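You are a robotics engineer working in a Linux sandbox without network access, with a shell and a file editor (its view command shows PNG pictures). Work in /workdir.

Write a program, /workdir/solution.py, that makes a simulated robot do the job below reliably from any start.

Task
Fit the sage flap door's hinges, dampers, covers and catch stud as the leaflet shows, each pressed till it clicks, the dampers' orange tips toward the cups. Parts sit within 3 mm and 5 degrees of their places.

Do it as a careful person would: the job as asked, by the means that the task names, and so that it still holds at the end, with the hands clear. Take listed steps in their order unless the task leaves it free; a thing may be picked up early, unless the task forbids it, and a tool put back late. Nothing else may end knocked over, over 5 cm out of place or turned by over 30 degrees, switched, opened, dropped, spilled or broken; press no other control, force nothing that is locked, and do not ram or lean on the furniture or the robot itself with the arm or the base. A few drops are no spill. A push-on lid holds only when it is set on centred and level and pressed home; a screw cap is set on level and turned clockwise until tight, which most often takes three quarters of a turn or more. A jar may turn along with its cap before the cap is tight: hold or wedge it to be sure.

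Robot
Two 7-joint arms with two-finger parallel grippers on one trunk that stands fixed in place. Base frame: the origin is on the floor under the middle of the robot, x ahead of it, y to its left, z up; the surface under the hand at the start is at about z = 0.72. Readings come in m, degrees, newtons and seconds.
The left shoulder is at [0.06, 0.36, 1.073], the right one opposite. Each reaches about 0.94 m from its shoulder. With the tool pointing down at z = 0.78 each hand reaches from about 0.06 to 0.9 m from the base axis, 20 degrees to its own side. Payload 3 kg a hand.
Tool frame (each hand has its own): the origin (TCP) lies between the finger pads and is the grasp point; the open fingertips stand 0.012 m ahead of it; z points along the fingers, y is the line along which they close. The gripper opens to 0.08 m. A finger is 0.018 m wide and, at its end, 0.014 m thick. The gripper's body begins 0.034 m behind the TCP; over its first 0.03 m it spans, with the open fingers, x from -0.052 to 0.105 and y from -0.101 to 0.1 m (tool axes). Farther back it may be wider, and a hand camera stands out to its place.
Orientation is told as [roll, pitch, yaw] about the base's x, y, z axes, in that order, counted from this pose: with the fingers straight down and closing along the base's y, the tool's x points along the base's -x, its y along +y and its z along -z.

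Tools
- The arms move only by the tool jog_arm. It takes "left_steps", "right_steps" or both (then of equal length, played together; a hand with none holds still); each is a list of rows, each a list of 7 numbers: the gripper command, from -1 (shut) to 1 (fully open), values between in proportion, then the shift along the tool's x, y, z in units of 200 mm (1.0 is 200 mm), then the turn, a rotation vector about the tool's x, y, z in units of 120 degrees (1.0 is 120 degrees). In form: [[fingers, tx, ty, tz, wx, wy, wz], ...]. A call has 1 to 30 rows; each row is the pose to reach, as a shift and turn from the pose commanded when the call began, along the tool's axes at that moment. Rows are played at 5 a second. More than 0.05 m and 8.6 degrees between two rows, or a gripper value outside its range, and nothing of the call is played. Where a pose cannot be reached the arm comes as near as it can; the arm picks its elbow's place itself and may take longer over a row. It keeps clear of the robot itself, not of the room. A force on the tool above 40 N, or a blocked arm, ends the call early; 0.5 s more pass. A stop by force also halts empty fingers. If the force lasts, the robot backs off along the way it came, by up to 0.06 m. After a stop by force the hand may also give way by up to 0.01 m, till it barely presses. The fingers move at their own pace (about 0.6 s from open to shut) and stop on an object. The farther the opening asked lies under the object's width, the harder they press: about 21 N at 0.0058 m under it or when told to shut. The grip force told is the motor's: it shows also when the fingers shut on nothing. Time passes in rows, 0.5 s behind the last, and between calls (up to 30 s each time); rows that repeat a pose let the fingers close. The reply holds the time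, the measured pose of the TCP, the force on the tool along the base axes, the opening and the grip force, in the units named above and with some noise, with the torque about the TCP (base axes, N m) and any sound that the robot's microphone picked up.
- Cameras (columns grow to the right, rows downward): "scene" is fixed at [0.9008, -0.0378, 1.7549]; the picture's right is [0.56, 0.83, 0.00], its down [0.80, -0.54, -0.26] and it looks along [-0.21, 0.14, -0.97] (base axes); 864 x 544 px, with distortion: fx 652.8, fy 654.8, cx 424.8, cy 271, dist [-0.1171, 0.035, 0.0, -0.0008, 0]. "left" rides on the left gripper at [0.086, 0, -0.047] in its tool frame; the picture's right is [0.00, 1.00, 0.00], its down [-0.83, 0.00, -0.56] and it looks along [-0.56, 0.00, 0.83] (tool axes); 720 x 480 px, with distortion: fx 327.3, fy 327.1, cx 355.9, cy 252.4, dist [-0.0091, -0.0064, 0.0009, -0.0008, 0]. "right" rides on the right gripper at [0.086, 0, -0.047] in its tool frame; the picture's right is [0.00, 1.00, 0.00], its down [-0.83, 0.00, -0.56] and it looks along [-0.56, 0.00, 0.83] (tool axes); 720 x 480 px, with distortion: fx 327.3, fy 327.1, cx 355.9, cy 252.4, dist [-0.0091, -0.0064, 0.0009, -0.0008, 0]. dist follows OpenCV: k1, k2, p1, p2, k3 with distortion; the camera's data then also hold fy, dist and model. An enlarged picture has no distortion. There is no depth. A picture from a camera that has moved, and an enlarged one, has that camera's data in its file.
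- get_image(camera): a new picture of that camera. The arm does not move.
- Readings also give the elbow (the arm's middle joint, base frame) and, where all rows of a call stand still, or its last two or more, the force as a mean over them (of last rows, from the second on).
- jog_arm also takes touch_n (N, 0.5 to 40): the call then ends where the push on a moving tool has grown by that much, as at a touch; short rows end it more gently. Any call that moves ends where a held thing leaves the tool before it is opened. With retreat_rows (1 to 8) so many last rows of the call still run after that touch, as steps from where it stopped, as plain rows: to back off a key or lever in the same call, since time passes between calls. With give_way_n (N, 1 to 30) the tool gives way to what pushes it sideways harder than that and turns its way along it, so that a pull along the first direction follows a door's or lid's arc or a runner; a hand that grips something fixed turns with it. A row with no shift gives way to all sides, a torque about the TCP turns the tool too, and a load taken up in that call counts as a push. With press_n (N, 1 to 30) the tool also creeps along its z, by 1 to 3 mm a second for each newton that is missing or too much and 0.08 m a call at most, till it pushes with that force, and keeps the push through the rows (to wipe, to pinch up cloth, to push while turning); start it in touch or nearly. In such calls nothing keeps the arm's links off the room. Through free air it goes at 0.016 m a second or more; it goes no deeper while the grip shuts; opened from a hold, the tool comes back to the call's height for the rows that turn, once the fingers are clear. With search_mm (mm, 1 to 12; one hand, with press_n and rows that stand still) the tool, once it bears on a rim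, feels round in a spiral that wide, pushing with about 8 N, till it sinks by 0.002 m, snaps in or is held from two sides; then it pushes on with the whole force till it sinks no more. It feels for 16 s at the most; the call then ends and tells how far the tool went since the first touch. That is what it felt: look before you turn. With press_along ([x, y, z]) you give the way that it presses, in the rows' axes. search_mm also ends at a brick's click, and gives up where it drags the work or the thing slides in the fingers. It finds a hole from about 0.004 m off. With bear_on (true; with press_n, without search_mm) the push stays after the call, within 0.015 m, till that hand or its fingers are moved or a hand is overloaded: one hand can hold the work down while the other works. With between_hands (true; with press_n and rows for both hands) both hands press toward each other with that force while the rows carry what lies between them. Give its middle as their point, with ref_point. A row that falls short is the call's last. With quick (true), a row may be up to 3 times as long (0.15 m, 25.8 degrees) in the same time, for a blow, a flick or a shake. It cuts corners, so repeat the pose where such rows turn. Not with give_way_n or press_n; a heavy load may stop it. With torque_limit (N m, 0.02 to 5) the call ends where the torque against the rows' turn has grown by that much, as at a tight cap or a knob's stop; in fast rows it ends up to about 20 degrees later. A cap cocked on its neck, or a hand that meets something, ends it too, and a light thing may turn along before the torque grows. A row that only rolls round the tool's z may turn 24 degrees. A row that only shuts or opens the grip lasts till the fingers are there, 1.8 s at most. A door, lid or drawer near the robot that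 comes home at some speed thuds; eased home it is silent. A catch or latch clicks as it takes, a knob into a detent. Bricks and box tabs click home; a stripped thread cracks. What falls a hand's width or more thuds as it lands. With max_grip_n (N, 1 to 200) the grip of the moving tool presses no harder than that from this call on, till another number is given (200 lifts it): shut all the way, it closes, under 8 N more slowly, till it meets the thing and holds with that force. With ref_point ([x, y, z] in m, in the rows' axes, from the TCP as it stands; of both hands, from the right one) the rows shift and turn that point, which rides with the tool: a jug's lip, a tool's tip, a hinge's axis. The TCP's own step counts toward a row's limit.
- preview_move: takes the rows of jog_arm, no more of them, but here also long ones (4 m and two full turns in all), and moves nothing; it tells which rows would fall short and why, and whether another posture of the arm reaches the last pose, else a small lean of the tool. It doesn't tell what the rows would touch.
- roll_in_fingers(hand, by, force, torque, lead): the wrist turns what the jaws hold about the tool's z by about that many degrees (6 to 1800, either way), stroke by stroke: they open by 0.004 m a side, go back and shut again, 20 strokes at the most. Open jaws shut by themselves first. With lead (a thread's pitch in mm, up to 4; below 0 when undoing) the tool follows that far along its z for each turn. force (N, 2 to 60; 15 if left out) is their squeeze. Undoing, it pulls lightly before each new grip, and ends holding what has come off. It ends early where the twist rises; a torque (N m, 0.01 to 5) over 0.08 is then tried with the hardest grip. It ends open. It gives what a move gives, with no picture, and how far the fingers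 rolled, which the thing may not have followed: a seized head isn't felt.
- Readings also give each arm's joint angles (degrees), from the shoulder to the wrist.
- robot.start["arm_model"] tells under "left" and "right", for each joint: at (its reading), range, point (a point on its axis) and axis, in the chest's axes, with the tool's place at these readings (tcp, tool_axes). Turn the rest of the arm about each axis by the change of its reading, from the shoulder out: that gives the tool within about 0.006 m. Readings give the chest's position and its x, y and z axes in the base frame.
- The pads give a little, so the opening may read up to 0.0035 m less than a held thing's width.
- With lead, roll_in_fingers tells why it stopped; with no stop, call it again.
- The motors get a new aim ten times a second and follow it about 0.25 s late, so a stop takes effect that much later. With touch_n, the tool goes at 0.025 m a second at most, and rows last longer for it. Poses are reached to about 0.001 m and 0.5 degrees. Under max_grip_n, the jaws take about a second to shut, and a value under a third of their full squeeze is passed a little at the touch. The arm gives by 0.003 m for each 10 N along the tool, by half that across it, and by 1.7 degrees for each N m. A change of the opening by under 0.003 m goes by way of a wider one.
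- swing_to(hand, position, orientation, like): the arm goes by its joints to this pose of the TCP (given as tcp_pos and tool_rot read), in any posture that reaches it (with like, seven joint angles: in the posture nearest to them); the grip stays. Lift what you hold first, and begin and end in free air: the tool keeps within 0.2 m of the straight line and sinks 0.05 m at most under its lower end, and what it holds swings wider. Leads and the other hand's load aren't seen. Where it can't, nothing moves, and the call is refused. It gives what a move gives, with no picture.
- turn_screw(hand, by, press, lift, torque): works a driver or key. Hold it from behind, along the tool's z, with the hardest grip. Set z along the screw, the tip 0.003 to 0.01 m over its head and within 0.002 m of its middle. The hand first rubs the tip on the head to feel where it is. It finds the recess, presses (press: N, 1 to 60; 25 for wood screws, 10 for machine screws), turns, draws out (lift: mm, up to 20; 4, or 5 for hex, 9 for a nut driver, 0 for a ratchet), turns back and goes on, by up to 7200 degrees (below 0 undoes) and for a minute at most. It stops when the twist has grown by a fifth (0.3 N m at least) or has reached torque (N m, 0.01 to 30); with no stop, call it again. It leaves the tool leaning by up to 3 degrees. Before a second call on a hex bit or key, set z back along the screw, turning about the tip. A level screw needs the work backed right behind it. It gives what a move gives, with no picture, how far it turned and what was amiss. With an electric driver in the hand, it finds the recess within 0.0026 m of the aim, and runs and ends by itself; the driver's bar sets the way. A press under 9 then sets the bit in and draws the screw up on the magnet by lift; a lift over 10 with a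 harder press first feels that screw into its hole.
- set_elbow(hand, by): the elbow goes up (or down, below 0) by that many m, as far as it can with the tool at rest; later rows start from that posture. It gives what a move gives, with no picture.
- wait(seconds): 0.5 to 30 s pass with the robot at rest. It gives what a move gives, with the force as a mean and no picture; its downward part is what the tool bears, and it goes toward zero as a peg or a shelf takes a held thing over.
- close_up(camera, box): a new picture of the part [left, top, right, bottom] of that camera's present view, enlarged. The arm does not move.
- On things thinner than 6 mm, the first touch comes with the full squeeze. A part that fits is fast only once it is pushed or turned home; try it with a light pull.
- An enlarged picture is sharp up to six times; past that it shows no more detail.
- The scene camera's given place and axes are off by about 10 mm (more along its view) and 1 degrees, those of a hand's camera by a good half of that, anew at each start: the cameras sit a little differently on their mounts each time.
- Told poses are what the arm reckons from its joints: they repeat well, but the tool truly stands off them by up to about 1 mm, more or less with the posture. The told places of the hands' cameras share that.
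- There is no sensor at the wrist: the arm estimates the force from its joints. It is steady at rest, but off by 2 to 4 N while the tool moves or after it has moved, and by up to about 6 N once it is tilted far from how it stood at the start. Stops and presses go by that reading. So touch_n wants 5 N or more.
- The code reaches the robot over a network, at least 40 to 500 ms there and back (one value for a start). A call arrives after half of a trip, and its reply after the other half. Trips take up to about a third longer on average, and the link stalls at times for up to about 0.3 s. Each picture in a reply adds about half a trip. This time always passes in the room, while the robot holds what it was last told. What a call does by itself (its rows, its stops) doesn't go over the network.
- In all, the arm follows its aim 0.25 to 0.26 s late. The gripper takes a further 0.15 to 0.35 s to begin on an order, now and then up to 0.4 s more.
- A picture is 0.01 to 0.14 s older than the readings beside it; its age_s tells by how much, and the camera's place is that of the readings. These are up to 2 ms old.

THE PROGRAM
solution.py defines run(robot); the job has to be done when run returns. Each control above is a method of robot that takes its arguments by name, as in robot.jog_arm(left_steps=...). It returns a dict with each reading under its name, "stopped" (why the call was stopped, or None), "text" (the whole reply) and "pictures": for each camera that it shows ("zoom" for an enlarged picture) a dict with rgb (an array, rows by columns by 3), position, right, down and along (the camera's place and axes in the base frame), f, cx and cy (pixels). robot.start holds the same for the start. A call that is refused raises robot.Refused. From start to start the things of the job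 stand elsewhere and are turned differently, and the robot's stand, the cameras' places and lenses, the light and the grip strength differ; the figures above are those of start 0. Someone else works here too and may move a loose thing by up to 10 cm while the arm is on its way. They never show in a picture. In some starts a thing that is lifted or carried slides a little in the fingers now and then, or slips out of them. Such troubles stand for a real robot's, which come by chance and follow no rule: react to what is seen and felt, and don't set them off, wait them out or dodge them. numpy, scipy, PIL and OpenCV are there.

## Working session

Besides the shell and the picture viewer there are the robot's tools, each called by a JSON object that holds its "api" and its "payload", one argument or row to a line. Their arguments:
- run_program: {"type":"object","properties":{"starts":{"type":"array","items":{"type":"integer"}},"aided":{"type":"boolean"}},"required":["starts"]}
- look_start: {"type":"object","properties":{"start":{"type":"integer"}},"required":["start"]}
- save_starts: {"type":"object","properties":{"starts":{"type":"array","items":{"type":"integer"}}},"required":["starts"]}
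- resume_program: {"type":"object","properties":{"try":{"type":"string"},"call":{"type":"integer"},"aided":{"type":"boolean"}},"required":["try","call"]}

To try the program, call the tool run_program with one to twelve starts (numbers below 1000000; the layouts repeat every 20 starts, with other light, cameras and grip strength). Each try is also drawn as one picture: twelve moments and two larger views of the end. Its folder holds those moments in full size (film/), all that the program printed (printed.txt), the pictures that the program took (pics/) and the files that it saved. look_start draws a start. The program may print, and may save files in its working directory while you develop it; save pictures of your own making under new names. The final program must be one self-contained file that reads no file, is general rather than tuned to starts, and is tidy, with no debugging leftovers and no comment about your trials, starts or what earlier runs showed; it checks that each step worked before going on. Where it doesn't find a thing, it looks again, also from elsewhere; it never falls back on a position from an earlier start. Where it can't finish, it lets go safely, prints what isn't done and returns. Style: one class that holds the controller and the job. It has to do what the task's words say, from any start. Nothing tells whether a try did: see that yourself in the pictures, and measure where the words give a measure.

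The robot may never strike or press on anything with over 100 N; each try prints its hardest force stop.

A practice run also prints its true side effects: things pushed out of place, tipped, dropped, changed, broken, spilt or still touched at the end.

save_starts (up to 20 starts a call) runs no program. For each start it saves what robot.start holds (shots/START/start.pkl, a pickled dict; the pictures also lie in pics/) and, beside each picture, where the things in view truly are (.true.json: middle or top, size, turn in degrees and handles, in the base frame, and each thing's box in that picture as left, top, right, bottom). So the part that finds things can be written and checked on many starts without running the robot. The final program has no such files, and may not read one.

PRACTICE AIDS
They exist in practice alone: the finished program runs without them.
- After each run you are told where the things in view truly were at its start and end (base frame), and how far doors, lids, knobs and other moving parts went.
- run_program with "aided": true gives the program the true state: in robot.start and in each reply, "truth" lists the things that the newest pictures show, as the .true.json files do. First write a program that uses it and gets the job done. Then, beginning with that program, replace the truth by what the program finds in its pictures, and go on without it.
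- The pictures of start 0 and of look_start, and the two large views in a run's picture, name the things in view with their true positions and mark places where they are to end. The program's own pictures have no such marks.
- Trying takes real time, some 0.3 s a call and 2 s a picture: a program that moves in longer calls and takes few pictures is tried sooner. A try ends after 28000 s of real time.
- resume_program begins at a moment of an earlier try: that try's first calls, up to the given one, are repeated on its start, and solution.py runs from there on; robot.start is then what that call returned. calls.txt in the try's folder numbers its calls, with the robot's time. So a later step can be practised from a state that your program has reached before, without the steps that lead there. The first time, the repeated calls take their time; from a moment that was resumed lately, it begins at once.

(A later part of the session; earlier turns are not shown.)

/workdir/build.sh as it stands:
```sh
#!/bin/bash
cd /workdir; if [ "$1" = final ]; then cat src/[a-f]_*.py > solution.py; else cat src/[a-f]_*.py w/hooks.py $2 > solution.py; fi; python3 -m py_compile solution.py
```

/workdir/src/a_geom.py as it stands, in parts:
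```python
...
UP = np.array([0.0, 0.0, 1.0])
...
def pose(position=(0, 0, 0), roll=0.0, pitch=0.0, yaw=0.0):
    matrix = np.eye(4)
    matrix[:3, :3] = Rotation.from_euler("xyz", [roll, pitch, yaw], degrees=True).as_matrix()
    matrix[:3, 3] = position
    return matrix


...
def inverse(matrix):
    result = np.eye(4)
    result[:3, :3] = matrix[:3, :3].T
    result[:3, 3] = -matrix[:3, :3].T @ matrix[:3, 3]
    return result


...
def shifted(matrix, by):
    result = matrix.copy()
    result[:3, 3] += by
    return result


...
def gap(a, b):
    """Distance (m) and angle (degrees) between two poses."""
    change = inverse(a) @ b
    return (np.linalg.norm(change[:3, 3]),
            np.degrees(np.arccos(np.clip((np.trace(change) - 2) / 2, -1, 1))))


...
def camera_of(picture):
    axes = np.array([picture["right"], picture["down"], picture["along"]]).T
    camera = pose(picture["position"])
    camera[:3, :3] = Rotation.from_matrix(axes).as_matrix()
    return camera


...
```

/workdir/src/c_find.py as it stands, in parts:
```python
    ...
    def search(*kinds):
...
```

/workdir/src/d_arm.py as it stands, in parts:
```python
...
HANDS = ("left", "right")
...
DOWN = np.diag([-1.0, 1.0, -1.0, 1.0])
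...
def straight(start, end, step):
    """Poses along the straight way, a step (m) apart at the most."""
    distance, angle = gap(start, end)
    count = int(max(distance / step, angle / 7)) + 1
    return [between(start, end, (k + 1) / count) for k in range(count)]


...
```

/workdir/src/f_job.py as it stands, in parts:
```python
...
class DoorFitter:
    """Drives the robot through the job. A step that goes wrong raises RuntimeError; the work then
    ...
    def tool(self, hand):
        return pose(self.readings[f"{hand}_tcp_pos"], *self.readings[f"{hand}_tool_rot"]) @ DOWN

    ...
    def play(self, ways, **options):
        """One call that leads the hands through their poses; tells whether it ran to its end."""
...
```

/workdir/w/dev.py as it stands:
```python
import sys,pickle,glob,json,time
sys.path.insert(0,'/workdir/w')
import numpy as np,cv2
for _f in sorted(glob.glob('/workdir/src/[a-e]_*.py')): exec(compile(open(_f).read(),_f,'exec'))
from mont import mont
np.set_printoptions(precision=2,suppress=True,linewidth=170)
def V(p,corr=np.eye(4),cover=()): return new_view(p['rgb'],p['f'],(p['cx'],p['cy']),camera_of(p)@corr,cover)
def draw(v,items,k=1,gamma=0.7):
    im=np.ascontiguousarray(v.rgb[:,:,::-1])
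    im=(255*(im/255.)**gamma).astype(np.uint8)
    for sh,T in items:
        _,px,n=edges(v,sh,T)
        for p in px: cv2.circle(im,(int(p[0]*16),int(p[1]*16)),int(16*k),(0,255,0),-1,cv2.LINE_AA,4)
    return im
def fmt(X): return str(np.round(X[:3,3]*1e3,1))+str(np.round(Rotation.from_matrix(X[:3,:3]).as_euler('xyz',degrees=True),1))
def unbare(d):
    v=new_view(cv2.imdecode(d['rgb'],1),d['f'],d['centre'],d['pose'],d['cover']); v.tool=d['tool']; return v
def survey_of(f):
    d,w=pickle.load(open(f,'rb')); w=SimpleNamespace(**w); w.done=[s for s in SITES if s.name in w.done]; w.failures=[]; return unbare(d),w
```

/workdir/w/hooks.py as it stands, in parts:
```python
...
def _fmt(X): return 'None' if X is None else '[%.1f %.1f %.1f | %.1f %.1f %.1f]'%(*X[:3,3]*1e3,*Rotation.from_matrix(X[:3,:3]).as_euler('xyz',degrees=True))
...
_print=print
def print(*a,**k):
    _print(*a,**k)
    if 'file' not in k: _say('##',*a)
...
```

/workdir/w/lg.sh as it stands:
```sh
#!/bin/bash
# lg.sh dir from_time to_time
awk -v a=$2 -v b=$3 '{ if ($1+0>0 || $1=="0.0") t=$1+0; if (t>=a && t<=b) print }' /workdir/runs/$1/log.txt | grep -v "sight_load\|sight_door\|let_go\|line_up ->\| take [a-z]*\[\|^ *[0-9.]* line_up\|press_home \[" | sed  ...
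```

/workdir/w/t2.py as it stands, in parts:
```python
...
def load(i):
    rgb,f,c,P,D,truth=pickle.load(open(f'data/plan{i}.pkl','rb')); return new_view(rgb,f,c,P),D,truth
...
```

```bash
cd /workdir; cat w/mont.py; cd runs/014_start40; python3 - <<'E'
import sys; sys.path.insert(0,'/workdir/w')
import cv2,glob,numpy as np
ims=[]
for n in (99,101,102,105,106,110):
    f=glob.glob('o%03d_*.jpg'%n)[0]; im=cv2.imread(f); s=min(520/im.shape[1],400/im.shape[0]); im=cv2.resize(im,None,fx=s,fy=s,interpolation=cv2.INTER_AREA); c=np.zeros((400,520,3),np.uint8); c[:im.shape[0],:im.shape[1]]=im; ims.append(c)
cv2.imwrite('/workdir/w/a.png',np.vstack([np.hstack(ims[:3]),np.hstack(ims[3:])]))
E
cat > /workdir/w/show.py <<'E'
import sys,cv2,glob,numpy as np
d=sys.argv[1]; ims=[]; W,H=(500,380)
for n in sys.argv[2:]:
    f=glob.glob('/workdir/runs/%s/o%03d_*.jpg'%(d,int(n)))[0]; im=cv2.imread(f); s=min(W/im.shape[1],H/im.shape[0]); im=cv2.resize(im,None,fx=s,fy=s,interpolation=cv2.INTER_AREA); c=np.zeros((H,W,3),np.uint8); c[:im.shape[0],:im.shape[1]]=im; cv2.putText(c,n,(4,18),0,0.6,(0,0,255),2); ims.append(c)
k=min(3,len(ims)); ims+=[0*ims[0]]*(-len(ims)%k)
cv2.imwrite('/workdir/w/a.png',np.vstack([np.hstack(ims[i:i+k]) for i in range(0,len(ims),k)]))
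E
```

```text
import sys,cv2,numpy as np
def mont(out,files,cols,w=600,flip=False,label=True):
    ims=[]
    for f in files:
        im=cv2.imread(f) if isinstance(f,str) else f
        if flip: im=im[::-1,::-1]
        h=int(w*2/3); s=min(w/im.shape[1],h/im.shape[0])
        im=cv2.resize(im,None,fx=s,fy=s,interpolation=cv2.INTER_AREA if s<1 else cv2.INTER_LINEAR)
        c=np.zeros((h,w,3),np.uint8); c[:im.shape[0],:im.shape[1]]=im[:h,:w]
        if label and isinstance(f,str): cv2.putText(c,f.split('/')[-1][:-4],(3,14),0,0.5,(0,255,255),1)
        ims.append(c)
    while len(ims)%cols: ims.append(np.zeros_like(ims[0]))
    cv2.imwrite(out,np.vstack([np.hstack(ims[i:i+cols]) for i in range(0,len(ims),cols)]))
if __name__=='__main__':
    mont(sys.argv[1],sys.argv[4:],int(sys.argv[2]),abs(int(sys.argv[3])),int(sys.argv[3])<0)
```

View /workdir/w/a.png

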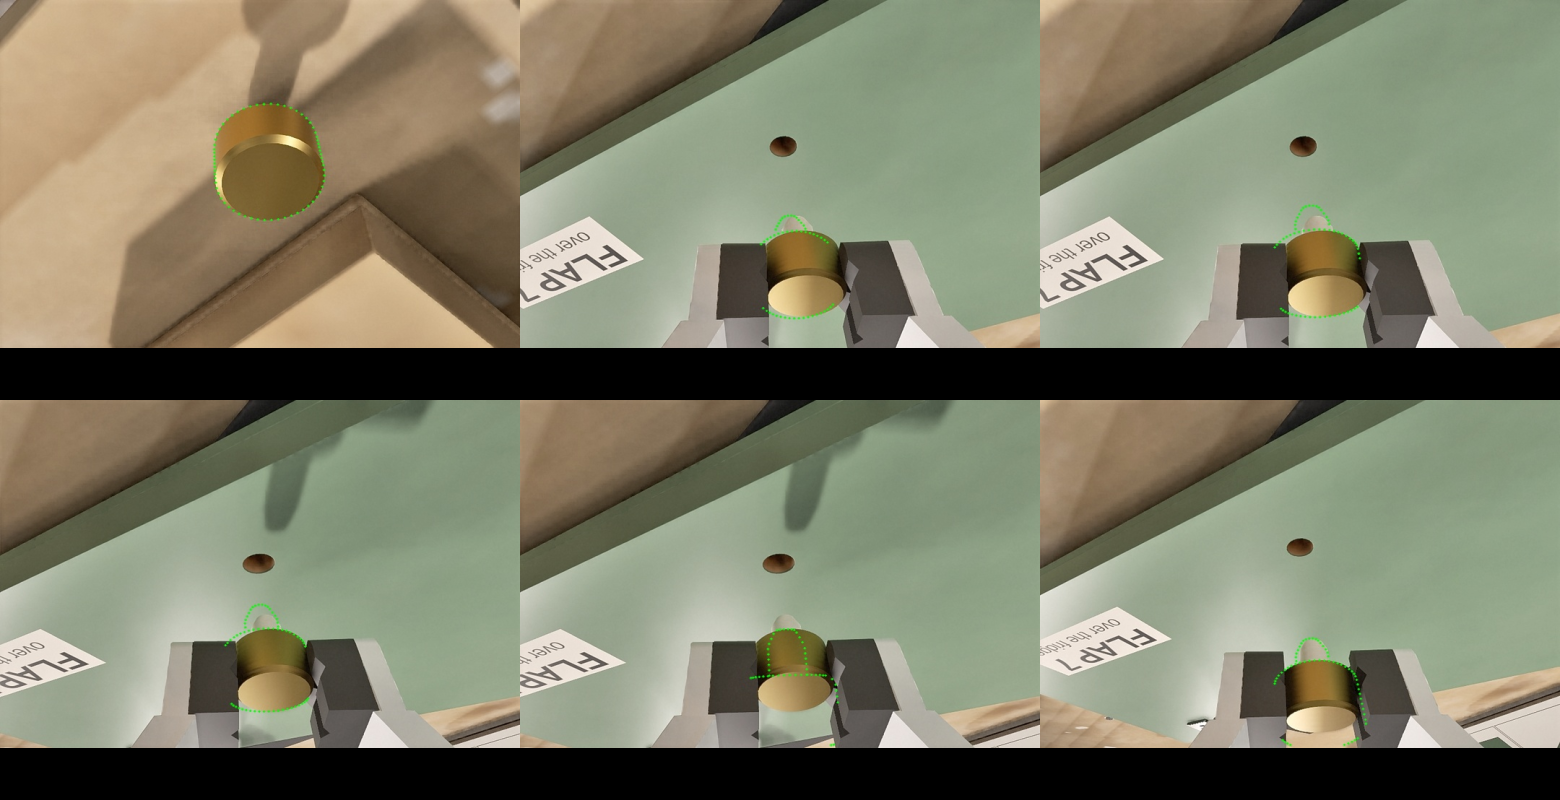

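```bash
cd /workdir; for s in 40 42 45 47 51 56; do echo == $s; grep -h "corr\|calibrate_hand ->" runs/014_start$s/log.txt | cut -c1-220;  grep -h "held" runs/014_start$s/log.txt | awk '{printf "%s/%s/%s ",$3,$4,$5}' | tr -d '[' | cut -c1-330; echo; done; for s in 20 23 27 28 29 31 32; do grep -h "corr" runs/013_start$s/log.txt | cut -c1-220; done; sed -n 1,22p runs/014_start40/log.txt | cut -c1-140
```

```text
== 40
  29.8    calibrate_hand -> [724.3 0.9 741.0 | -0.2 0.0 -41.2]
  61.3    calibrate_hand -> [724.9 -0.3 740.8 | -0.2 0.0 -40.9]
  72.2   corr scene[-0.8 -8.0 -11.5 | 0.4 0.1 -0.5] right[-7.5 7.2 11.5 | 0.0 -0.5 -0.5] left[-9.8 2.4 10.5 | 0.2 -0.0 1.2] door [724.6 0.3 740.9 | -0.2 0.0 -41.0]
18.2/1.7/21.4 18.3/1.8/21.4 22.2/-0.3/17.1 21.9/-0.3/17.2 -0.3/1.6/11.4 -0.6/1.8/11.6 -1.1/1.9/10.8 -1.1/1.9/10.8 4.1/-0.4/11.7 4.2/-0.5/11.6 0.9/1.8/4.4 0.3/2.2/4.8 3.1/-0.5/6.7 3.1/-0.6/6.6 7.7/-0.2/9.5 7.4/-0.2/9.7 9.3/0.1/2.3 2.7/0.3/-3.0 3.0/0.4/-3.2 9.2/0.6/-8.7 9.1/0.8/-8.7 9.0/0.9/-8.6 9.1/0.8/-8.7 

== 42
  33.6    calibrate_hand -> [701.8 -60.0 741.0 | 0.0 0.0 -43.4]
  69.6    calibrate_hand -> [701.9 -57.3 741.0 | -0.1 0.0 -43.1]
  82.7   corr scene[-2.7 6.3 6.5 | 0.0 0.0 0.3] right[-7.4 0.1 6.6 | 0.3 -0.3 -0.5] left[7.0 -3.7 -0.8 | -0.4 -0.5 -0.3] door [701.9 -58.7 741.0 | -0.1 0.0 -43.3]
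15.2/-0.8/19.9 15.3/-0.8/19.8 20.4/0.8/19.4 20.3/0.8/19.5 1.6/0.9/10.8 1.6/1.0/10.8 5.2/1.0/12.0 5.3/0.9/11.8 1.6/-0.6/3.8 1.6/-0.6/3.8 1.5/-0.7/3.9 1.5/-0.7/3.8 1.3/-0.9/3.9 1.4/-0.9/4.0 0.8/-0.9/4.5 0.7/-1.0/4.5 0.7/-1.0/4.5 0.5/-0.9/4.7 0.7/-1.0/4.4 0.7/-1.0/4.4 0.2/-1.0/4.8 0.2/-1.1/4.7 0.5/-1.0/4.3 0.5/-0.9/4.2 0.4/-1.0/4.2

== 45
  31.5    calibrate_hand -> [774.5 -59.5 741.1 | -0.0 0.1 -52.8]
  66.6    calibrate_hand -> [775.2 -60.6 740.7 | -0.1 0.1 -52.4]
  78.6   corr scene[5.6 -0.8 -5.5 | -0.1 -0.6 -0.1] right[0.1 1.3 0.6 | -0.6 0.6 0.1] left[3.4 8.0 -0.1 | -0.4 0.1 0.3] door [774.9 -60.0 740.9 | -0.1 0.1 -52.6]
-23.1/0.6/16.1 -23.3/0.9/16.1 20.3/-0.6/21.5 20.4/-0.6/21.5 4.9/1.6/11.2 5.0/1.7/11.1 left/1/{} left/6/{'touch_n': 

== 47
  29.1    calibrate_hand -> [694.5 48.0 741.0 | 0.0 -0.0 -45.8]
  60.6    calibrate_hand -> [694.9 46.6 740.8 | -0.0 0.0 -45.8]
  73.1   corr scene[-5.8 -3.1 11.8 | 0.6 -0.3 0.3] right[-4.5 -4.2 -4.1 | -0.6 -0.2 -0.1] left[-6.2 0.1 3.7 | 0.5 -0.4 -0.5] door [694.7 47.3 740.9 | -0.0 0.0 -45.8]
right/13/{} -16.3/0.6/21.6 -16.3/1.1/22.0 22.8/-0.1/17.2 22.7/-0.1/17.3 0.6/1.5/9.6 0.9/1.5/9.8 2.4/-0.1/20.0 2.6/-0.2/19.9 -0.1/1.5/5.7 -0.2/1.6/5.7 5.1/-0.2/8.1 4.8/-0.2/8.3 0.3/-0.2/15.0 0.3/-0.2/15.0 

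== 51
  28.8    calibrate_hand -> [765.2 -42.0 740.8 | -0.1 -0.1 -43.8]
  59.8    calibrate_hand -> [763.6 -40.0 740.7 | -0.1 -0.0 -43.9]
  70.6   corr scene[1.9 -1.9 -11.2 | -0.6 -0.4 -0.8] right[4.3 -3.7 17.9 | 0.4 0.4 0.5] left[3.2 0.5 -1.4 | 0.2 0.0 0.3] door [764.4 -41.0 740.7 | -0.1 -0.1 -43.9]
-21.5/0.5/18.0 -21.4/0.2/18.0 20.0/0.8/18.6 20.0/0.8/18.6 3.1/0.8/10.7 3.1/0.8/10.6 -0.2/-0.3/10.0 -0.2/-0.3/9.9 -3.8/-0.1/6.5 -4.0/-0.2/6.6 -3.9/-0.3/6.5 -4.0/-0.3/6.6 -3.9/-0.3/6.5 -3.8/-0.3/6.5 -4.5/-0.3/6.3 -4.5/-0.3/6.3 3.6/0.8/7.2 3.7/0.9/7.1 -5.5/0.4/17.6 -5.5/0.7/17.6 

== 56
  30.3    calibrate_hand -> [697.3 -51.0 741.2 | -0.0 0.1 -51.1]
  62.4    calibrate_hand -> [696.4 -50.4 740.9 | -0.0 -0.1 -50.7]
  73.9   corr scene[8.5 -6.1 -17.2 | -0.8 0.4 0.1] right[-3.1 2.9 -15.7 | -0.0 -0.1 -0.1] left[1.2 0.6 9.5 | -0.5 -0.0 0.3] door [696.9 -50.7 741.0 | -0.0 0.0 -50.9]
-18.0/-0.4/18.8 -18.2/-0.6/18.7 -19.4/-0.7/16.4 -19.3/-0.8/16.2 -19.9/-0.9/15.5 -19.9/-1.1/15.4 15.2/-1.0/20.0 15.2/-1.0/20.0 24.0/-0.1/16.3 24.0/-0.2/16.4 -0.9/-0.7/10.0 -1.1/-0.8/10.2 -0.7/0.3/10.5 -0.5/0.3/10.4 -0.9/-0.7/4.4 -0.8/-0.8/4.3 -1.0/-0.9/3.7 -1.0/-0.8/3.6 -1.0/-0.7/3.1 -0.9/-0.7/3.0 -0.7/-0.7/4.5 -0.8/-0.8/3.8 -0.7

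  73.0   corr scene[11.2 2.8 -7.7 | -0.2 0.3 0.6] right[-0.5 1.0 13.4 | 0.4 0.0 -0.4] left[-4.9 -0.1 3.2 | 0.1 0.0 -0.2] door [724.7 0.1 740.7 | -0.1 0.1 -40.9]
  80.4   corr scene[-1.9 9.8 -5.5 | 0.3 -0.3 -0.3] right[-0.4 -0.4 -8.7 | -0.1 -0.3 0.8] left[-1.5 -4.6 -1.8 | 0.1 0.4 0.0] door [633.6 -20.0 740.7 | -0.1 -0.1 -37.0]
  71.5   corr scene[14.6 4.5 -18.5 | 0.4 0.0 -0.9] right[-1.4 2.8 -14.8 | 0.2 0.6 -0.4] left[1.0 2.4 -7.4 | 0.1 0.0 0.3] door [694.6 46.1 740.7 | -0.1 0.0 -45.6]
  73.2   corr scene[4.6 7.7 -14.4 | -0.3 0.2 0.1] right[3.8 -1.2 -8.8 | 0.1 -0.2 -0.3] left[1.2 -2.0 12.7 | -0.3 -0.1 -0.6] door [646.5 140.6 740.9 | -0.1 -0.0 -47.8]
  85.5   corr scene[-16.3 0.2 10.1 | 0.5 -0.2 0.8] right[1.6 -1.5 1.4 | 1.1 -0.2 -0.0] left[1.3 2.3 -1.5 | -0.0 0.4 0.2] door [535.9 -163.7 740.9 | -0.1 0.0 -99.5]
  72.1   corr scene[1.9 -2.9 33.1 | -0.0 -0.3 -0.4] right[-0.4 3.1 -1.6 | -0.2 -0.3 -0.1] left[5.4 -0.0 3.2 | 0.2 0.1 0.1] door [762.7 -40.7 740.8 | -0.2 0.0 -43.8]
  77.7   corr scene[-4.3 6.6 10.5 | -0.2 -0.5 -0.6] right[10.5 -0.7 0.3 | 0.5 0.2 -0.2] left[2.2 -3.7 -12.3 | -0.1 -0.7 0.4] door [636.3 69.8 740.8 | -0.0 -0.2 135.2]
   0.0 calibrate
  10.1    fit o001_site 0.64 [736.8 3.9 729.0 | 0.0 -0.0 -41.5]
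  10.1 calibrate_hand left [737.0 5.0 740.8 | 0.0 0.0 -41.5]
  18.2    fit o002_door 0.81 [713.4 0.8 749.2 | 0.1 -0.7 -40.2]
  22.0    fit o003_door 0.77 [721.2 13.3 747.1 | -0.9 -0.4 -40.4]
  25.9    fit o004_door 0.81 [736.1 3.1 749.3 | -0.5 0.5 -40.1]
  29.8    fit o005_door 0.82 [726.6 -9.1 749.6 | 0.3 0.4 -40.1]
  29.8    calibrate_hand -> [724.3 0.9 741.0 | -0.2 0.0 -41.2]
  29.8 calibrate_hand right [737.0 5.0 740.8 | 0.0 0.0 -41.5]
  50.1    fit o006_door 0.78 [726.2 15.2 747.4 | 0.5 -0.2 -41.1]
  53.7    fit o007_door 0.77 [708.8 2.0 743.8 | 0.1 0.6 -40.9]
  57.6    fit o008_door 0.72 [722.1 -15.1 747.5 | -0.7 0.3 -41.2]
  61.3    fit o009_door 0.82 [738.8 -4.9 748.9 | -0.5 -0.5 -41.2]
  61.3    calibrate_hand -> [724.9 -0.3 740.8 | -0.2 0.0 -40.9]
  72.2    fit o010_site 0.83 [737.3 5.1 728.7 | 0.1 -0.3 -41.5]
  72.2   corr scene[-0.8 -8.0 -11.5 | 0.4 0.1 -0.5] right[-7.5 7.2 11.5 | 0.0 -0.5 -0.5] left[-9.8 2.4 10.5 | 0.2 -0.0 1.2] door [724.6 0.3 
  72.2 survey
  72.2    fit o011_site 0.81 [724.6 0.2 741.0 | -0.0 0.1 -41.0]
  72.2    fit o012_leaflet 0.81 [847.0 109.5 721.2 | 0.1 -0.1 -36.0]
  72.2    fit o013_rack 0.44 [494.6 148.2 738.2 | -0.0 0.0 -45.0]
  72.2    parts o014_survey 17s door [724.6 0.1 740.8 | 0.0 0.0 -41.0] clutter 10 
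          hinge[532.7 187.4 738.1 | -2.5 -1.5 -44.6] 
```

```bash
cd /workdir; for s in 42 51 56; do echo == $s; t=$(grep "fit_part cover" runs/014_start$s/log.txt | head -1 | awk '{print int($1)}'); w/lg.sh 014_start$s $((t+1)) $((t+62)) 150 | grep -v "sight_\|approach cover\|take\|J \[" | awk '!(/fit o/ && p==$3~/xx/){print}' | awk '/fit o/{n=substr($3,6); if(n==last){last="";next}; last=n} {print}' | head -32; done
```

```text
== 42
 392.1 fit o065_cover 0.69 [481.0 -20.6 732.0 | 1.0 -1.6 -43.5]
 392.1 approach -> left cost 0.0 grasp [0.0 0.0 5.0 | 0.0 0.0 -90.0] open 36
 397.6 play left 9 {'touch_n': 8} left [-0.3 0.1 -0.2] 0.2deg z 736.6 F [0.0, 0.0, 1.8] w 0.0367
 399.6 play left 3 {} left [0. 0.1 0.2] 0.0deg z 736.8 F [0.3, -0.17, 1.91] w 0.0238
 401.1 play left 3 {} left [ 0. -0.7 0.2] 0.0deg z 762.0 F [-1.4, 1.1, 0.3] w 0.0238
 402.7 play left 3 {} left [ 0. 0.1 -0.5] 0.0deg z 806.3 F [1.1, -0.1, 0.8] w 0.0238
 406.3 fit o067_cover 0.74 [741.6 94.8 800.6 | 1.9 0.8 -66.3]
 406.3 held [1.6 -0.6 3.8 | -178.1 -1.1 88.9]
 406.3 fit o069_site 0.61 [741.2 94.0 764.6 | 0.0 0.0 -67.4]
 410.4 fit o071_cover 0.71 [742.4 91.0 786.7 | 0.2 0.2 -67.5]
 410.4 held [1.6 -0.6 3.8 | -178.0 -1.2 88.8]
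 410.4 fit o073_site 0.62 [741.2 93.9 765.0 | -0.1 -0.0 -67.3]
 415.4 play left 5 {'touch_n': 7} left [ 1.3 0. 13.8] 0.3deg z 780.7 F [-0.6, 0.2, 2.7] w 0.0238 TOUCH
 417.6 play left 6 {'press_n': 10} left [-0.4 0.1 -0.6] 0.3deg z 780.1 F [-0.62, -0.11, 8.35] w 0.0238
 419.8 play left 6 {'press_n': 16} left [ 1. -0.5 -0.3] 0.2deg z 779.8 F [-2.96, 0.27, 14.86] w 0.0238
 421.9 play left 6 {'press_n': 24} left [ 1.3 0. -1. ] 0.3deg z 778.8 F [-1.26, 0.36, 22.48] w 0.0238
 422.9 press_home -> False
 427.9 fit o075_cover 0.74 [742.3 91.0 799.3 | 0.0 0.1 -67.5]
 427.9 held [1.5 -0.7 3.9 | -178.1 -1.6 89.2]
 427.9 fit o077_site 0.61 [741.8 93.6 764.6 | 0.0 0.0 -68.0]
== 51
 394.0 fit o069_cover 0.74 [607.4 -61.8 751.2 | -0.6 -0.9 108.2]
 394.0 approach -> left cost 0.6 grasp [0.0 0.0 7.9 | 0.0 20.0 90.0] open 36
 398.3 play left 9 {'touch_n': 8} left [-0.4 0. 0.1] 0.2deg z 759.1 F [-0.3, -0.3, 0.0] w 0.0368
 399.9 play left 3 {} left [0.1 0. 0. ] 0.5deg z 759.1 F [0.83, -0.42, 0.05] w 0.0238
 401.1 play left 3 {} left [ 0.1 0.2 -0.1] 0.0deg z 784.0 F [0.2, -0.3, -1.3] w 0.0238
 404.5 fit o071_cover 0.71 [770.0 35.9 799.5 | -1.3 0.6 108.4]
 404.5 held [-3.8 -0.1 6.5 | -161.0 -0.3 -90.1]
 404.5 fit o073_site 0.65 [771.1 36.6 764.7 | -0.0 0.0 108.6]
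 407.6 fit o075_cover 0.71 [773.6 35.1 787.0 | 0.0 0.4 108.1]
 407.6 held [-4.0 -0.2 6.6 | -161.1 -0.6 -89.9]
 407.6 fit o077_site 0.64 [771.6 36.8 764.4 | 0.2 0.0 108.2]
 411.6 play left 5 {'touch_n': 7} left [0.2 1.3 5.4] 0.2deg z 775.3 F [-0.4, 1.9, 0.7] w 0.0238 TOUCH
 413.5 play left 6 {'press_n': 10} left [ 0.7 0.1 -0.4] 0.4deg z 774.9 F [-3.54, 4.53, 8.46] w 0.0238
 415.3 play left 6 {'press_n': 16} left [ 1.8 0.5 -2.2] 0.6deg z 772.7 F [-2.89, 7.3, 14.01] w 0.0238
 417.1 play left 6 {'press_n': 24} left [ 2.3 0.6 -4.5] 0.2deg z 768.2 F [1.29, 8.15, 19.69] w 0.0238
 417.9 press_home -> False
 422.2 fit o079_cover 0.72 [774.2 35.6 800.9 | -0.0 0.3 108.2]
 422.2 held [-3.9 -0.3 6.5 | -161.1 -0.7 -89.8]
 422.2 fit o081_site 0.65 [771.5 36.0 764.9 | 0.5 -0.0 108.5]
 425.5 fit o083_cover 0.71 [774.1 34.3 787.5 | 0.3 0.0 108.2]
 425.5 held [-4.0 -0.3 6.6 | -161.2 -0.7 -89.8]
 425.5 fit o085_site 0.66 [771.7 36.0 764.6 | 0.6 0.0 108.5]
 429.7 play left 5 {'touch_n': 7} left [-0.2 1.7 5.6] 0.5deg z 775.7 F [-0.9, 2.4, 1.7] w 0.0238 TOUCH
 431.5 play left 6 {'press_n': 10} left [ 0.3 0.1 -0.6] 0.8deg z 775.1 F [-3.39, 5.13, 8.57] w 0.0238
 433.3 play left 6 {'press_n': 16} left [ 1.2 0. -1.1] 0.3deg z 774.0 F [-4.07, 5.52, 14.18] w 0.0238
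 435.0 play left 6 {'press_n': 24} left [ 3.2 1.1 -6. ] 0.0deg z 768.0 F [0.8, 7.01, 18.73] w 0.0238
 435.8 press_home -> False
 440.2 fit o087_cover 0.71 [773.9 35.0 800.8 | 0.6 0.1 108.5]
 440.2 held [-3.9 -0.3 6.5 | -161.1 -0.7 -89.9]
 440.2 fit o089_site 0.69 [771.7 36.0 764.8 | 0.7 -0.0 108.5]
 443.2 fit o091_cover 0.69 [773.7 34.9 787.9 | 0.4 0.1 108.5]
 443.2 held [-3.8 -0.3 6.5 | -161.2 -0.6 -89.9]
== 56
 521.3 fit o097_cover 0.79 [463.8 -36.8 731.4 | -0.1 -0.8 161.1]
 521.3 approach -> left cost 0.1 grasp [0.0 0.0 5.0 | 0.0 0.0 90.0] open 36
 526.8 play left 9 {'touch_n': 8} left [-0.1 0.3 -0.3] 0.2deg z 736.1 F [-1.7, 1.5, -0.3] w 0.0358
 528.5 play left 3 {} left [0. 0. 0.1] 0.5deg z 736.2 F [-0.57, 1.04, -1.14] w 0.0238
 529.8 play left 3 {} left [-0.4 0.1 -0.5] 0.0deg z 760.7 F [1.3, 2.1, -0.7] w 0.0238
 531.1 play left 3 {} left [0.8 0. 0.2] 0.1deg z 806.0 F [-1.4, 1.3, -1.2] w 0.0238
 534.5 fit o099_cover 0.75 [737.9 114.3 800.0 | -1.1 -0.1 115.3]
 534.5 held [-0.9 -0.7 4.4 | 179.0 0.2 -90.2]
 534.5 fit o101_site 0.62 [737.7 114.2 764.2 | 0.1 -0.1 114.3]
 538.3 fit o103_cover 0.71 [740.2 113.4 785.4 | -0.1 0.1 114.3]
 538.3 held [-0.8 -0.8 4.3 | 178.9 -0.1 -90.3]
 538.3 fit o105_site 0.61 [738.5 114.4 764.8 | 0.4 0.1 114.4]
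 542.1 play left 5 {'touch_n': 7} left [-0.1 -0.4 16.8] 0.2deg z 783.9 F [-0.4, 2.5, -0.1] w 0.0238 TOUCH
 544.0 play left 6 {'press_n': 10} left [ 0.6 -1. -2.9] 0.4deg z 781.0 F [-2.99, 1.69, 7.85] w 0.0238
 545.9 play left 6 {'press_n': 16} left [ 0.8 0.4 -1.7] 0.2deg z 779.3 F [-2.09, 2.22, 14.59] w 0.0238
 547.7 play left 6 {'press_n': 24} left [ 1.4 0.2 -2.9] 0.1deg z 776.4 F [-2.13, 2.68, 21.1] w 0.0239
 548.6 press_home -> False
 552.6 fit o107_cover 0.72 [740.8 113.6 800.6 | 2.1 -1.1 114.5]
 552.6 held [-1.0 -0.9 3.7 | -179.6 1.3 -90.5]
 552.6 fit o109_site 0.59 [738.9 114.3 764.5 | 0.1 0.0 113.6]
 556.2 fit o111_cover 0.71 [741.8 113.8 786.6 | -0.0 -0.6 113.5]
 556.2 held [-1.0 -0.8 3.6 | -179.7 1.9 -90.5]
 556.2 fit o113_site 0.60 [739.4 114.6 764.8 | 0.3 0.1 113.8]
 560.4 play left 5 {'touch_n': 7} left [0.7 1.4 6.2] 0.4deg z 772.6 F [0.1, 5.2, 0.4] w 0.0239 TOUCH
```

```bash
cd /workdir; cat > w/show.py <<'E'
import sys,cv2,glob,numpy as np
d=sys.argv[1]; ims=[]; k=min(3,len(sys.argv)-2); W=1500//max(k,2); H=int(W*.75)
for n in sys.argv[2:]:
    f=glob.glob('/workdir/runs/%s/o%03d_*.jpg'%(d,int(n)))[0]; im=cv2.imread(f); s=min(W/im.shape[1],H/im.shape[0]); im=cv2.resize(im,None,fx=s,fy=s,interpolation=cv2.INTER_AREA); cv2.putText(im,n,(4,18),0,0.6,(0,0,255),2); ims.append(im)
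H=max(i.shape[0] for i in ims); ims=[np.pad(i,((0,H-i.shape[0]),(0,W-i.shape[1]),(0,0))) for i in ims]; ims+=[0*ims[0]]*(-len(ims)%k)
cv2.imwrite('/workdir/w/a.png',np.vstack([np.hstack(ims[i:i+k]) for i in range(0,len(ims),k)]))
E
python3 w/show.py 014_start42 71 73; grep -A3 "close_up" runs/014_start42/calls.txt | head -12 | cut -c1-300
```

```text
4 10.1 s close_up
5 14.6 s jog_arm
6 18.1 s jog_arm
7 19.7 s jog_arm
8 20.1 s close_up
9 24.2 s jog_arm
10 24.7 s close_up
11 29.0 s jog_arm
12 29.4 s close_up
13 33.6 s jog_arm
14 34.1 s close_up
15 36.4 s jog_arm
```

View /workdir/w/a.png

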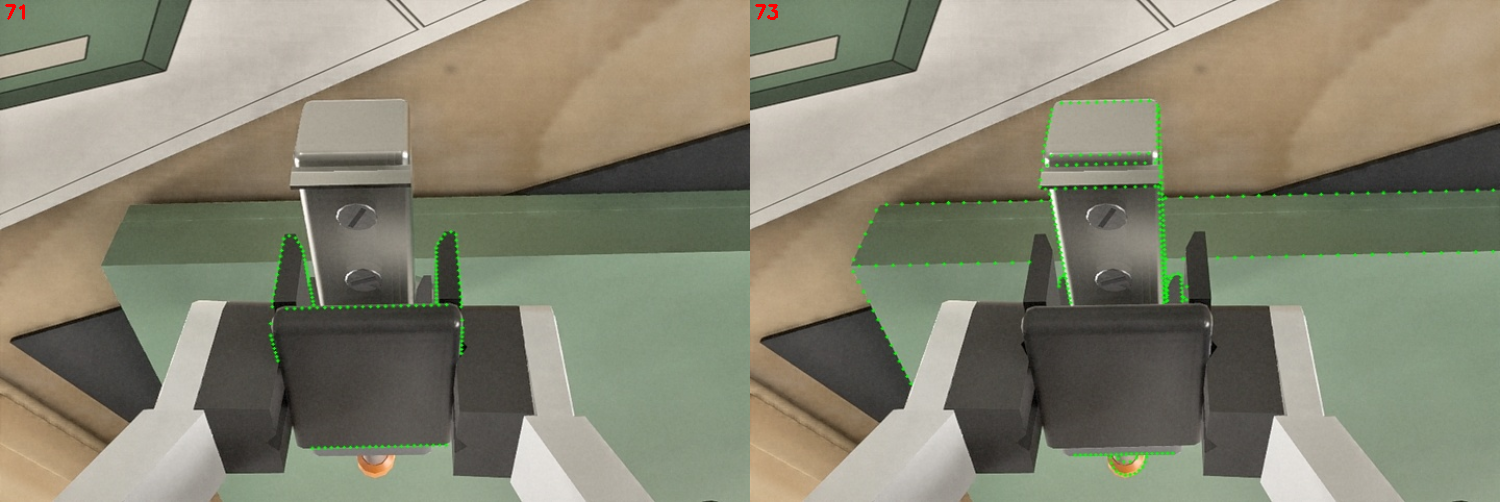

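```bash
cd /workdir; cat > w/off.py <<'E'
import sys,re,numpy as np
for d in sys.argv[1:]:
    print('==',d); part=site=None; out=[]; hand=''; lastsite=None
    for l in open(f'runs/{d}/log.txt'):
        m=re.search(r'fit o\d+_(\w+) ([\d.]+) \[(\S+) (\S+) (\S+) \|',l)
        if 'fit_part' in l: print(' '.join(out)[:260]); out=[l.split('] ')[-1].strip()]; lastsite=None
        if 'approach ->' in l: out.append(l.split()[3][0].upper()+str(l.split('|')[-1].split()[1:3]).replace("'",'').replace(' ',''))
        if m:
            p=np.array(m.groups()[2:],float)
            if m[1]=='site': site=p
            else: part=p
        if ' held ' in l:
            if site is not None and lastsite: out.append('(%.1f,%.1f)'%tuple((part-site)[:2]))
            lastsite=True
        if 'press_home ->' in l: out.append(l.split()[-1][0])
    print(' '.join(out)[:260])
E
python3 w/off.py 014_start42 014_start51 014_start56 014_start47 013_start29
```

```text
== 014_start42

hinge 1 L[0.0,90.0]] (-0.5,0.0) T
hinge 2 R[-10.0,90.0]] (0.9,0.4) T
damper 2 R[-10.0,90.0]] (0.6,0.9) T
damper 1 R[-20.0,90.0]] (-0.2,-0.1) T
cover 1 L[0.0,-90.0]] (1.2,-3.0) F (1.1,-2.9) (1.0,-2.7) F (0.3,-1.6) (1.3,-2.6) F
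cover 1
cover 1 L[0.0,-90.0]] (0.6,-2.2) F (0.9,-2.1) (0.6,-3.1) F (1.8,-2.0) (-0.5,-2.5) F
cover 1 L[0.0,90.0]] (1.8,-2.0) F (1.8,-2.4) (0.7,-2.3) F (0.4,-2.0) (1.1,-2.1) F
cover 1 L[0.0,-90.0]] (0.5,-2.8) F (1.1,-2.6) (0.2,-2.3) F (-0.1,-3.0) (0.9,-3.2) F
cover 1 L[0.0,-90.0]] (0.5,-1.8) F (0.3,-2.7) (0.8,-2.1) F (1.0,-2.8) (0.5,-3.1) F
cover 1 L[0.0,90.0]] (1.1,-2.4) F (0.4,-1.9) (1.0,-2.3) F (0.2,-2.6) (0.2,-2.5) F
cover 1 L[0.0,-90.0]] (1.0,-2.7) F (1.0,-2.9) (1.7,-2.6) F (1.5,-2.7) (0.2,-1.9) F
cover 1 L[0.0,-90.0]] (0.4,-2.2) F (0.2,-2.9) (0.1,-2.4) F (0.8,-2.6) (0.4,-2.7) F
cover 1 L[0.0,-90.0]] (1.4,-2.2) F (0.4,-3.0) (1.3,-2.5) F (0.6,-1.7) (0.8,-2.3) F
cover 2 R[-10.0,-90.0]] (0.5,0.0) T R[0.0,180.0]]
cover 1 L[0.0,90.0]] (-0.1,-0.3) T
stud R[0.0,180.0]] (-0.1,0.6) T
== 014_start51
R[0.0,90.0]] R[0.0,90.0]]
hinge 1 L[10.0,-90.0]] (2.0,-0.6) T
hinge 2 R[-10.0,90.0]] (0.7,-0.4) T
damper 2 R[-10.0,90.0]] (0.7,0.5) T
damper 1 L[0.0,90.0]] (-0.2,-0.1) T
cover 1 L[20.0,90.0]] (2.2,-1.5) F (2.6,-1.2) (2.7,-1.7) F (2.2,-1.0) (2.2,-1.0) F
cover 1 L[20.0,90.0]] (1.8,-2.0) T
cover 2 R[-20.0,90.0]] (0.0,-0.4) T
stud R[20.0,30.0]] (0.5,-0.7) T
== 014_start56
R[0.0,0.0]]
hinge 1 L[0.0,-90.0]] (2.1,-1.5) F (-2.6,-2.5) (2.5,-0.9) F (2.3,-0.6) (2.3,-0.2) F
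hinge 1 L[0.0,90.0]] (0.0,-0.1) T
hinge 2 R[-20.0,90.0]] (0.0,1.1) T
damper 1 L[0.0,-90.0]] (1.4,-1.2) T
damper 2 R[10.0,-90.0]] (-0.2,1.3) T
cover 1 L[0.0,90.0]] (2.5,-0.8) F (2.2,-0.9) (2.7,-0.6) F (1.7,-1.7) (1.8,-1.4) F
cover 1 L[0.0,90.0]] (1.6,-1.1) F (1.9,-1.9) (2.1,-0.4) F (3.1,-0.5) (2.2,-1.0) T
cover 2
cover 2 R[-20.0,-90.0]] (-0.9,-0.5) T
stud R[0.0,0.0]] (-0.9,0.2) T
== 014_start47
R[0.0,-90.0]] R[0.0,90.0]] L[0.0,-90.0]]
hinge 1 L[0.0,-90.0]] (-0.4,1.1) T
hinge 2 R[-20.0,90.0]] (0.1,-0.3) T
damper 1 L[0.0,-90.0]] (-1.0,1.9) T
damper 2 R[-10.0,90.0]] (-0.2,0.0) T
cover 1 L[0.0,90.0]] (0.5,0.4) T
cover 2 R[-20.0,-90.0]] (0.9,0.7) T
stud R[0.0,0.0]] (0.3,-0.5) T
== 013_start29

hinge 2 (-1.1,-0.2) T
hinge 1 (1.0,0.2) T
damper 2 (0.6,0.4) T
damper 1 (-0.1,1.1) T
cover 2 (0.0,0.6) T
cover 1 (2.5,0.5) (-1.7,1.0) (1.7,0.2)
cover 1 (2.8,0.1) (-1.4,1.6) (1.5,0.5)
cover 1 (0.9,0.8) (-1.0,1.1) (2.4,0.9) T
stud (0.1,0.0) T
```

```bash
cd /workdir; awk '$2>400 && $2<416' runs/014_start42/calls.txt; cat > w/x1.py <<'E'

def run(robot):
    f=DoorFitter.__new__(DoorFitter); f.robot=robot; f.readings=robot.start; f.openings={'left':0,'right':0.06}; f.sounds=collections.Counter(); f.load=None
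    h='left'; T=f.tool(h); _print(_fmt(T),f.readings[h+'_joint angles'],f.readings[h+'_elbow'])
    def rep(tag,goal):
        r=f.readings; _print(tag,np.round((f.tool(h)-goal)[:3,3]*1e3,1),'%.1f'%gap(f.tool(h),goal)[1],r[h+'_joint angles'],r[h+'_elbow'],r['time_s'])
    def wait(goal):
        f.readings=robot.wait(seconds=1); rep('   wait',goal)
    wait(T)
    for dz in (0.013,0,0,0.013,0.013,0):
        g=shifted(T,dz*UP); DoorFitter.play(f,{h:straight(f.tool(h),g,0.02)}); rep('move',g); wait(g)
    r=robot.close_up(camera=h,box=[0,0,300,200]); _print(list(r)); _print(r['text'][:300])
E
./build.sh dev w/x1.py
```

```text
171 401.1 s jog_arm
172 402.7 s jog_arm
173 405.2 s jog_arm
174 406.3 s jog_arm
175 406.7 s close_up
176 409.3 s jog_arm
177 410.4 s jog_arm
178 410.8 s close_up
179 413.7 s jog_arm
180 415.4 s jog_arm
```

{"api": "resume_program", "payload": {
  "try": "014_start42",
  "call": 178
}}

```text
start 42: the program ran to its end; ended at 432 s after 14 calls; force stops 0; side effects: fd cover1 is still touched; picture: runs/015_start42/film.png
truly, at the start (base frame, m): sage flap door middle [0.702, -0.058, 0.731], turned -43.0 degrees; press-in hinge middle [0.383, -0.032, 0.733], turned 50.0 degrees; soft-close damper middle [0.678, -0.306, 0.731], turned 38.0 degrees; arm cover middle [0.553, -0.161, 0.727], turned -14.0 degrees; press-in hinge middle [0.52, 0.174, 0.746], turned -45.0 degrees; soft-close damper middle [0.753, -0.294, 0.731], turned -149.0 degrees; arm cover middle [0.48, -0.019, 0.729], turned 137.0 degrees; catch stud middle [0.54, -0.075, 0.73], turned -161.0 degrees; flap door leaflet middle [0.823, 0.238, 0.794], turned -41.0 degrees
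truly, at the end (base frame, m): sage flap door middle [0.67, -0.059, 0.731], turned -67.0 degrees; press-in hinge middle [0.807, -0.126, 0.749], turned -67.0 degrees; soft-close damper middle [0.704, 0.08, 0.768], turned -68.0 degrees; arm cover middle [0.553, -0.161, 0.727], turned -14.0 degrees; press-in hinge middle [0.716, 0.086, 0.749], turned -67.0 degrees; soft-close damper middle [0.794, -0.131, 0.768], turned -67.0 degrees; arm cover middle [0.741, 0.093, 0.783], turned 111.0 degrees; catch stud middle [0.54, -0.075, 0.73], turned -161.0 degrees; flap door leaflet middle [0.823, 0.238, 0.794], turned -41.0 degrees; black leakage switch middle [1.107, -0.081, 0.761], turned -45.0 degrees; yellow socket breaker middle [1.074, -0.206, 0.761], turned -45.0 degrees
[740.2 92.5 790.8 | 178.9 1.8 21.2] [-8.6, 64.5, 42.7, 75.6, -43.9, 57.5, -117.7] [0.3761, 0.3509, 1.1552]
   wait [0.  0.  0.1] 0.1 [-8.6, 64.5, 42.7, 75.6, -43.9, 57.5, -117.7] [0.3761, 0.3509, 1.1552] 413.1
move [ 0.6  1.  -0.2] 0.1 [-9.1, 63.2, 43.2, 76.0, -43.3, 58.4, -117.9] [0.3741, 0.3531, 1.1619] 414.2
   wait [ 0.7  0.6 -0.1] 0.0 [-9.0, 63.2, 43.2, 76.0, -43.3, 58.4, -117.9] [0.3741, 0.3531, 1.1619] 416.1
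move [ 0.  -0.8  0.2] 0.1 [-9.4, 65.1, 44.0, 75.5, -45.4, 58.1, -117.1] [0.3771, 0.354, 1.1521] 417.2
   wait [-0.1 -0.7  0.1] 0.0 [-9.4, 65.1, 44.0, 75.6, -45.4, 58.1, -117.1] [0.3771, 0.354, 1.1521] 419.2
move [0.  0.5 0.4] 0.1 [-9.5, 65.0, 44.0, 75.6, -45.4, 58.0, -117.2] [0.3768, 0.3548, 1.1531] 420.4
   wait [-0.1  0.3  0. ] 0.0 [-9.4, 65.1, 44.0, 75.6, -45.4, 58.1, -117.2] [0.377, 0.355, 1.1519] 422.4
move [-0.2 -0.2 -0.5] 0.0 [-9.8, 63.8, 44.5, 76.2, -44.8, 58.8, -117.2] [0.3748, 0.3563, 1.1602] 423.5
   wait [-0.2 -0.3 -0.5] 0.0 [-9.8, 63.8, 44.5, 76.2, -44.8, 58.8, -117.2] [0.3748, 0.3563, 1.1602] 425.4
move [0.4 0.2 0.5] 0.1 [-9.8, 63.8, 44.6, 76.0, -44.7, 58.9, -117.3] [0.3748, 0.3563, 1.1602] 426.5
   wait [0.2 0.2 0.1] 0.1 [-9.8, 63.8, 44.5, 76.0, -44.7, 58.9, -117.3] [0.3748, 0.3563, 1.1602] 428.4
move [-0.5 -0.4  0.7] 0.1 [-9.3, 64.9, 43.8, 75.7, -45.1, 57.9, -117.1] [0.3758, 0.3538, 1.1527] 429.6
   wait [-0.5 -0.2  0.6] 0.1 [-9.3, 64.9, 43.9, 75.7, -45.1, 58.0, -117.2] [0.3758, 0.3538, 1.1527] 431.6
['stopped', 'text', '2.28 times; it has an f, cx and cy of its own', 'pictures']
2.28 times; it has an f, cx and cy of its own
```

```bash
cd /workdir; ls runs/015_start42/pics | head; cat runs/015_start42/pics/*zoom*.json | head -c 900; echo; cat shots/2/pics/000_left.json | head -c 700; python3 - <<'E'
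import sys; sys.path.insert(0,'w')
from dev import *
d,shape,starts,at=pickle.load(open(glob.glob('runs/014_start42/o071*.pkl')[0],'rb'))
print(); print(fmt(d['tool']),fmt(d['pose']))
for i in (0,2,11,16):
  s=pickle.load(open(f'shots/{i}/start.pkl','rb'))
  for h in HANDS:
    T=pose(s[h+'_tcp_pos'],*s[h+'_tool_rot'])@DOWN; print(i,h,fmt(inverse(T)@camera_of(s['pictures'][h])),s[h+'_tcp_pos'],s[h+'_tool_rot'])
E
```

```text
213_zoom.json
213_zoom.png
227_zoom.json
227_zoom.png
{"position": [0.8216, 0.1236, 0.8358], "right": [0.3627, -0.9317, 0.0191], "down": [-0.7579, -0.283, 0.5877], "along": [-0.5422, -0.2277, -0.8089], "f": 609.7, "cx": 397.0, "cy": 64.3, "age_s": 0.112}{"position": [0.8207, 0.1232, 0.8364], "right": [0.3627, -0.9317, 0.0193], "down": [-0.758, -0.2829, 0.5877], "along": [-0.5421, -0.2277, -0.8088], "f": 746.0, "cx": 846.0, "cy": 601.5, "age_s": 0.096}
{"position": [0.4986, 0.1274, 1.0808], "right": [-0.0017, 1.0, 0.0012], "down": [0.8268, 0.0007, 0.5624], "along": [0.5624, 0.002, -0.8268], "f": 327.3, "cx": 355.9, "cy": 252.4, "fy": 327.1, "dist": [-0.0091, -0.0064, 0.0009, -0.0008, 0], "model": "radial", "age_s": 0.039}
[741.2  90.  790.6][178.9   1.8  21.2] [827.3 118.3 834.4][143.5  -0.5 -68.8]
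0 left [ 86.7   0.5 -47.6][-34.3   0.1  89.9] [0.4891, 0.1922, 0.9909] [0.0, 0.1, 0.0]
0 right [ 85.1  -0.2 -47.1][-34.2   0.1  89.9] [0.5755, -0.2419, 0.9726] [0.0, 0.0, -0.1]
2 left [ 85.   -1.1 -47.8][-34.2   0.1  90. ] [0.5836, 0.1286, 1.033] [0.0, 0.0, 0.1]
2 right [ 86.1   0.3 -46.9][-34.3   0.   89.9] [0.4567, -0.2984, 1.0029] [0.3, 0.3, -0.3]
11 left [ 84.7  -1.  -47.9][-34.2   0.1  90. ] [0.6534, 0.1943, 1.0177] [0.0, 0.0, 0.1]
11 right [ 86.3   0.4 -47.5][-34.2   0.1  89.9] [0.62, -0.2608, 1.0486] [0.0, 0.0, 0.0]
16 left [ 83.8   0.9 -47.6][-34.2   0.1  90.1] [0.479, 0.19, 1.0163] [0.0, -0.1, 0.0]
16 right [ 86.6  -0.3 -46.9][-34.3   0.1  90.1] [0.5219, -0.2911, 1.0437] [0.1, -0.1, 0.0]
```

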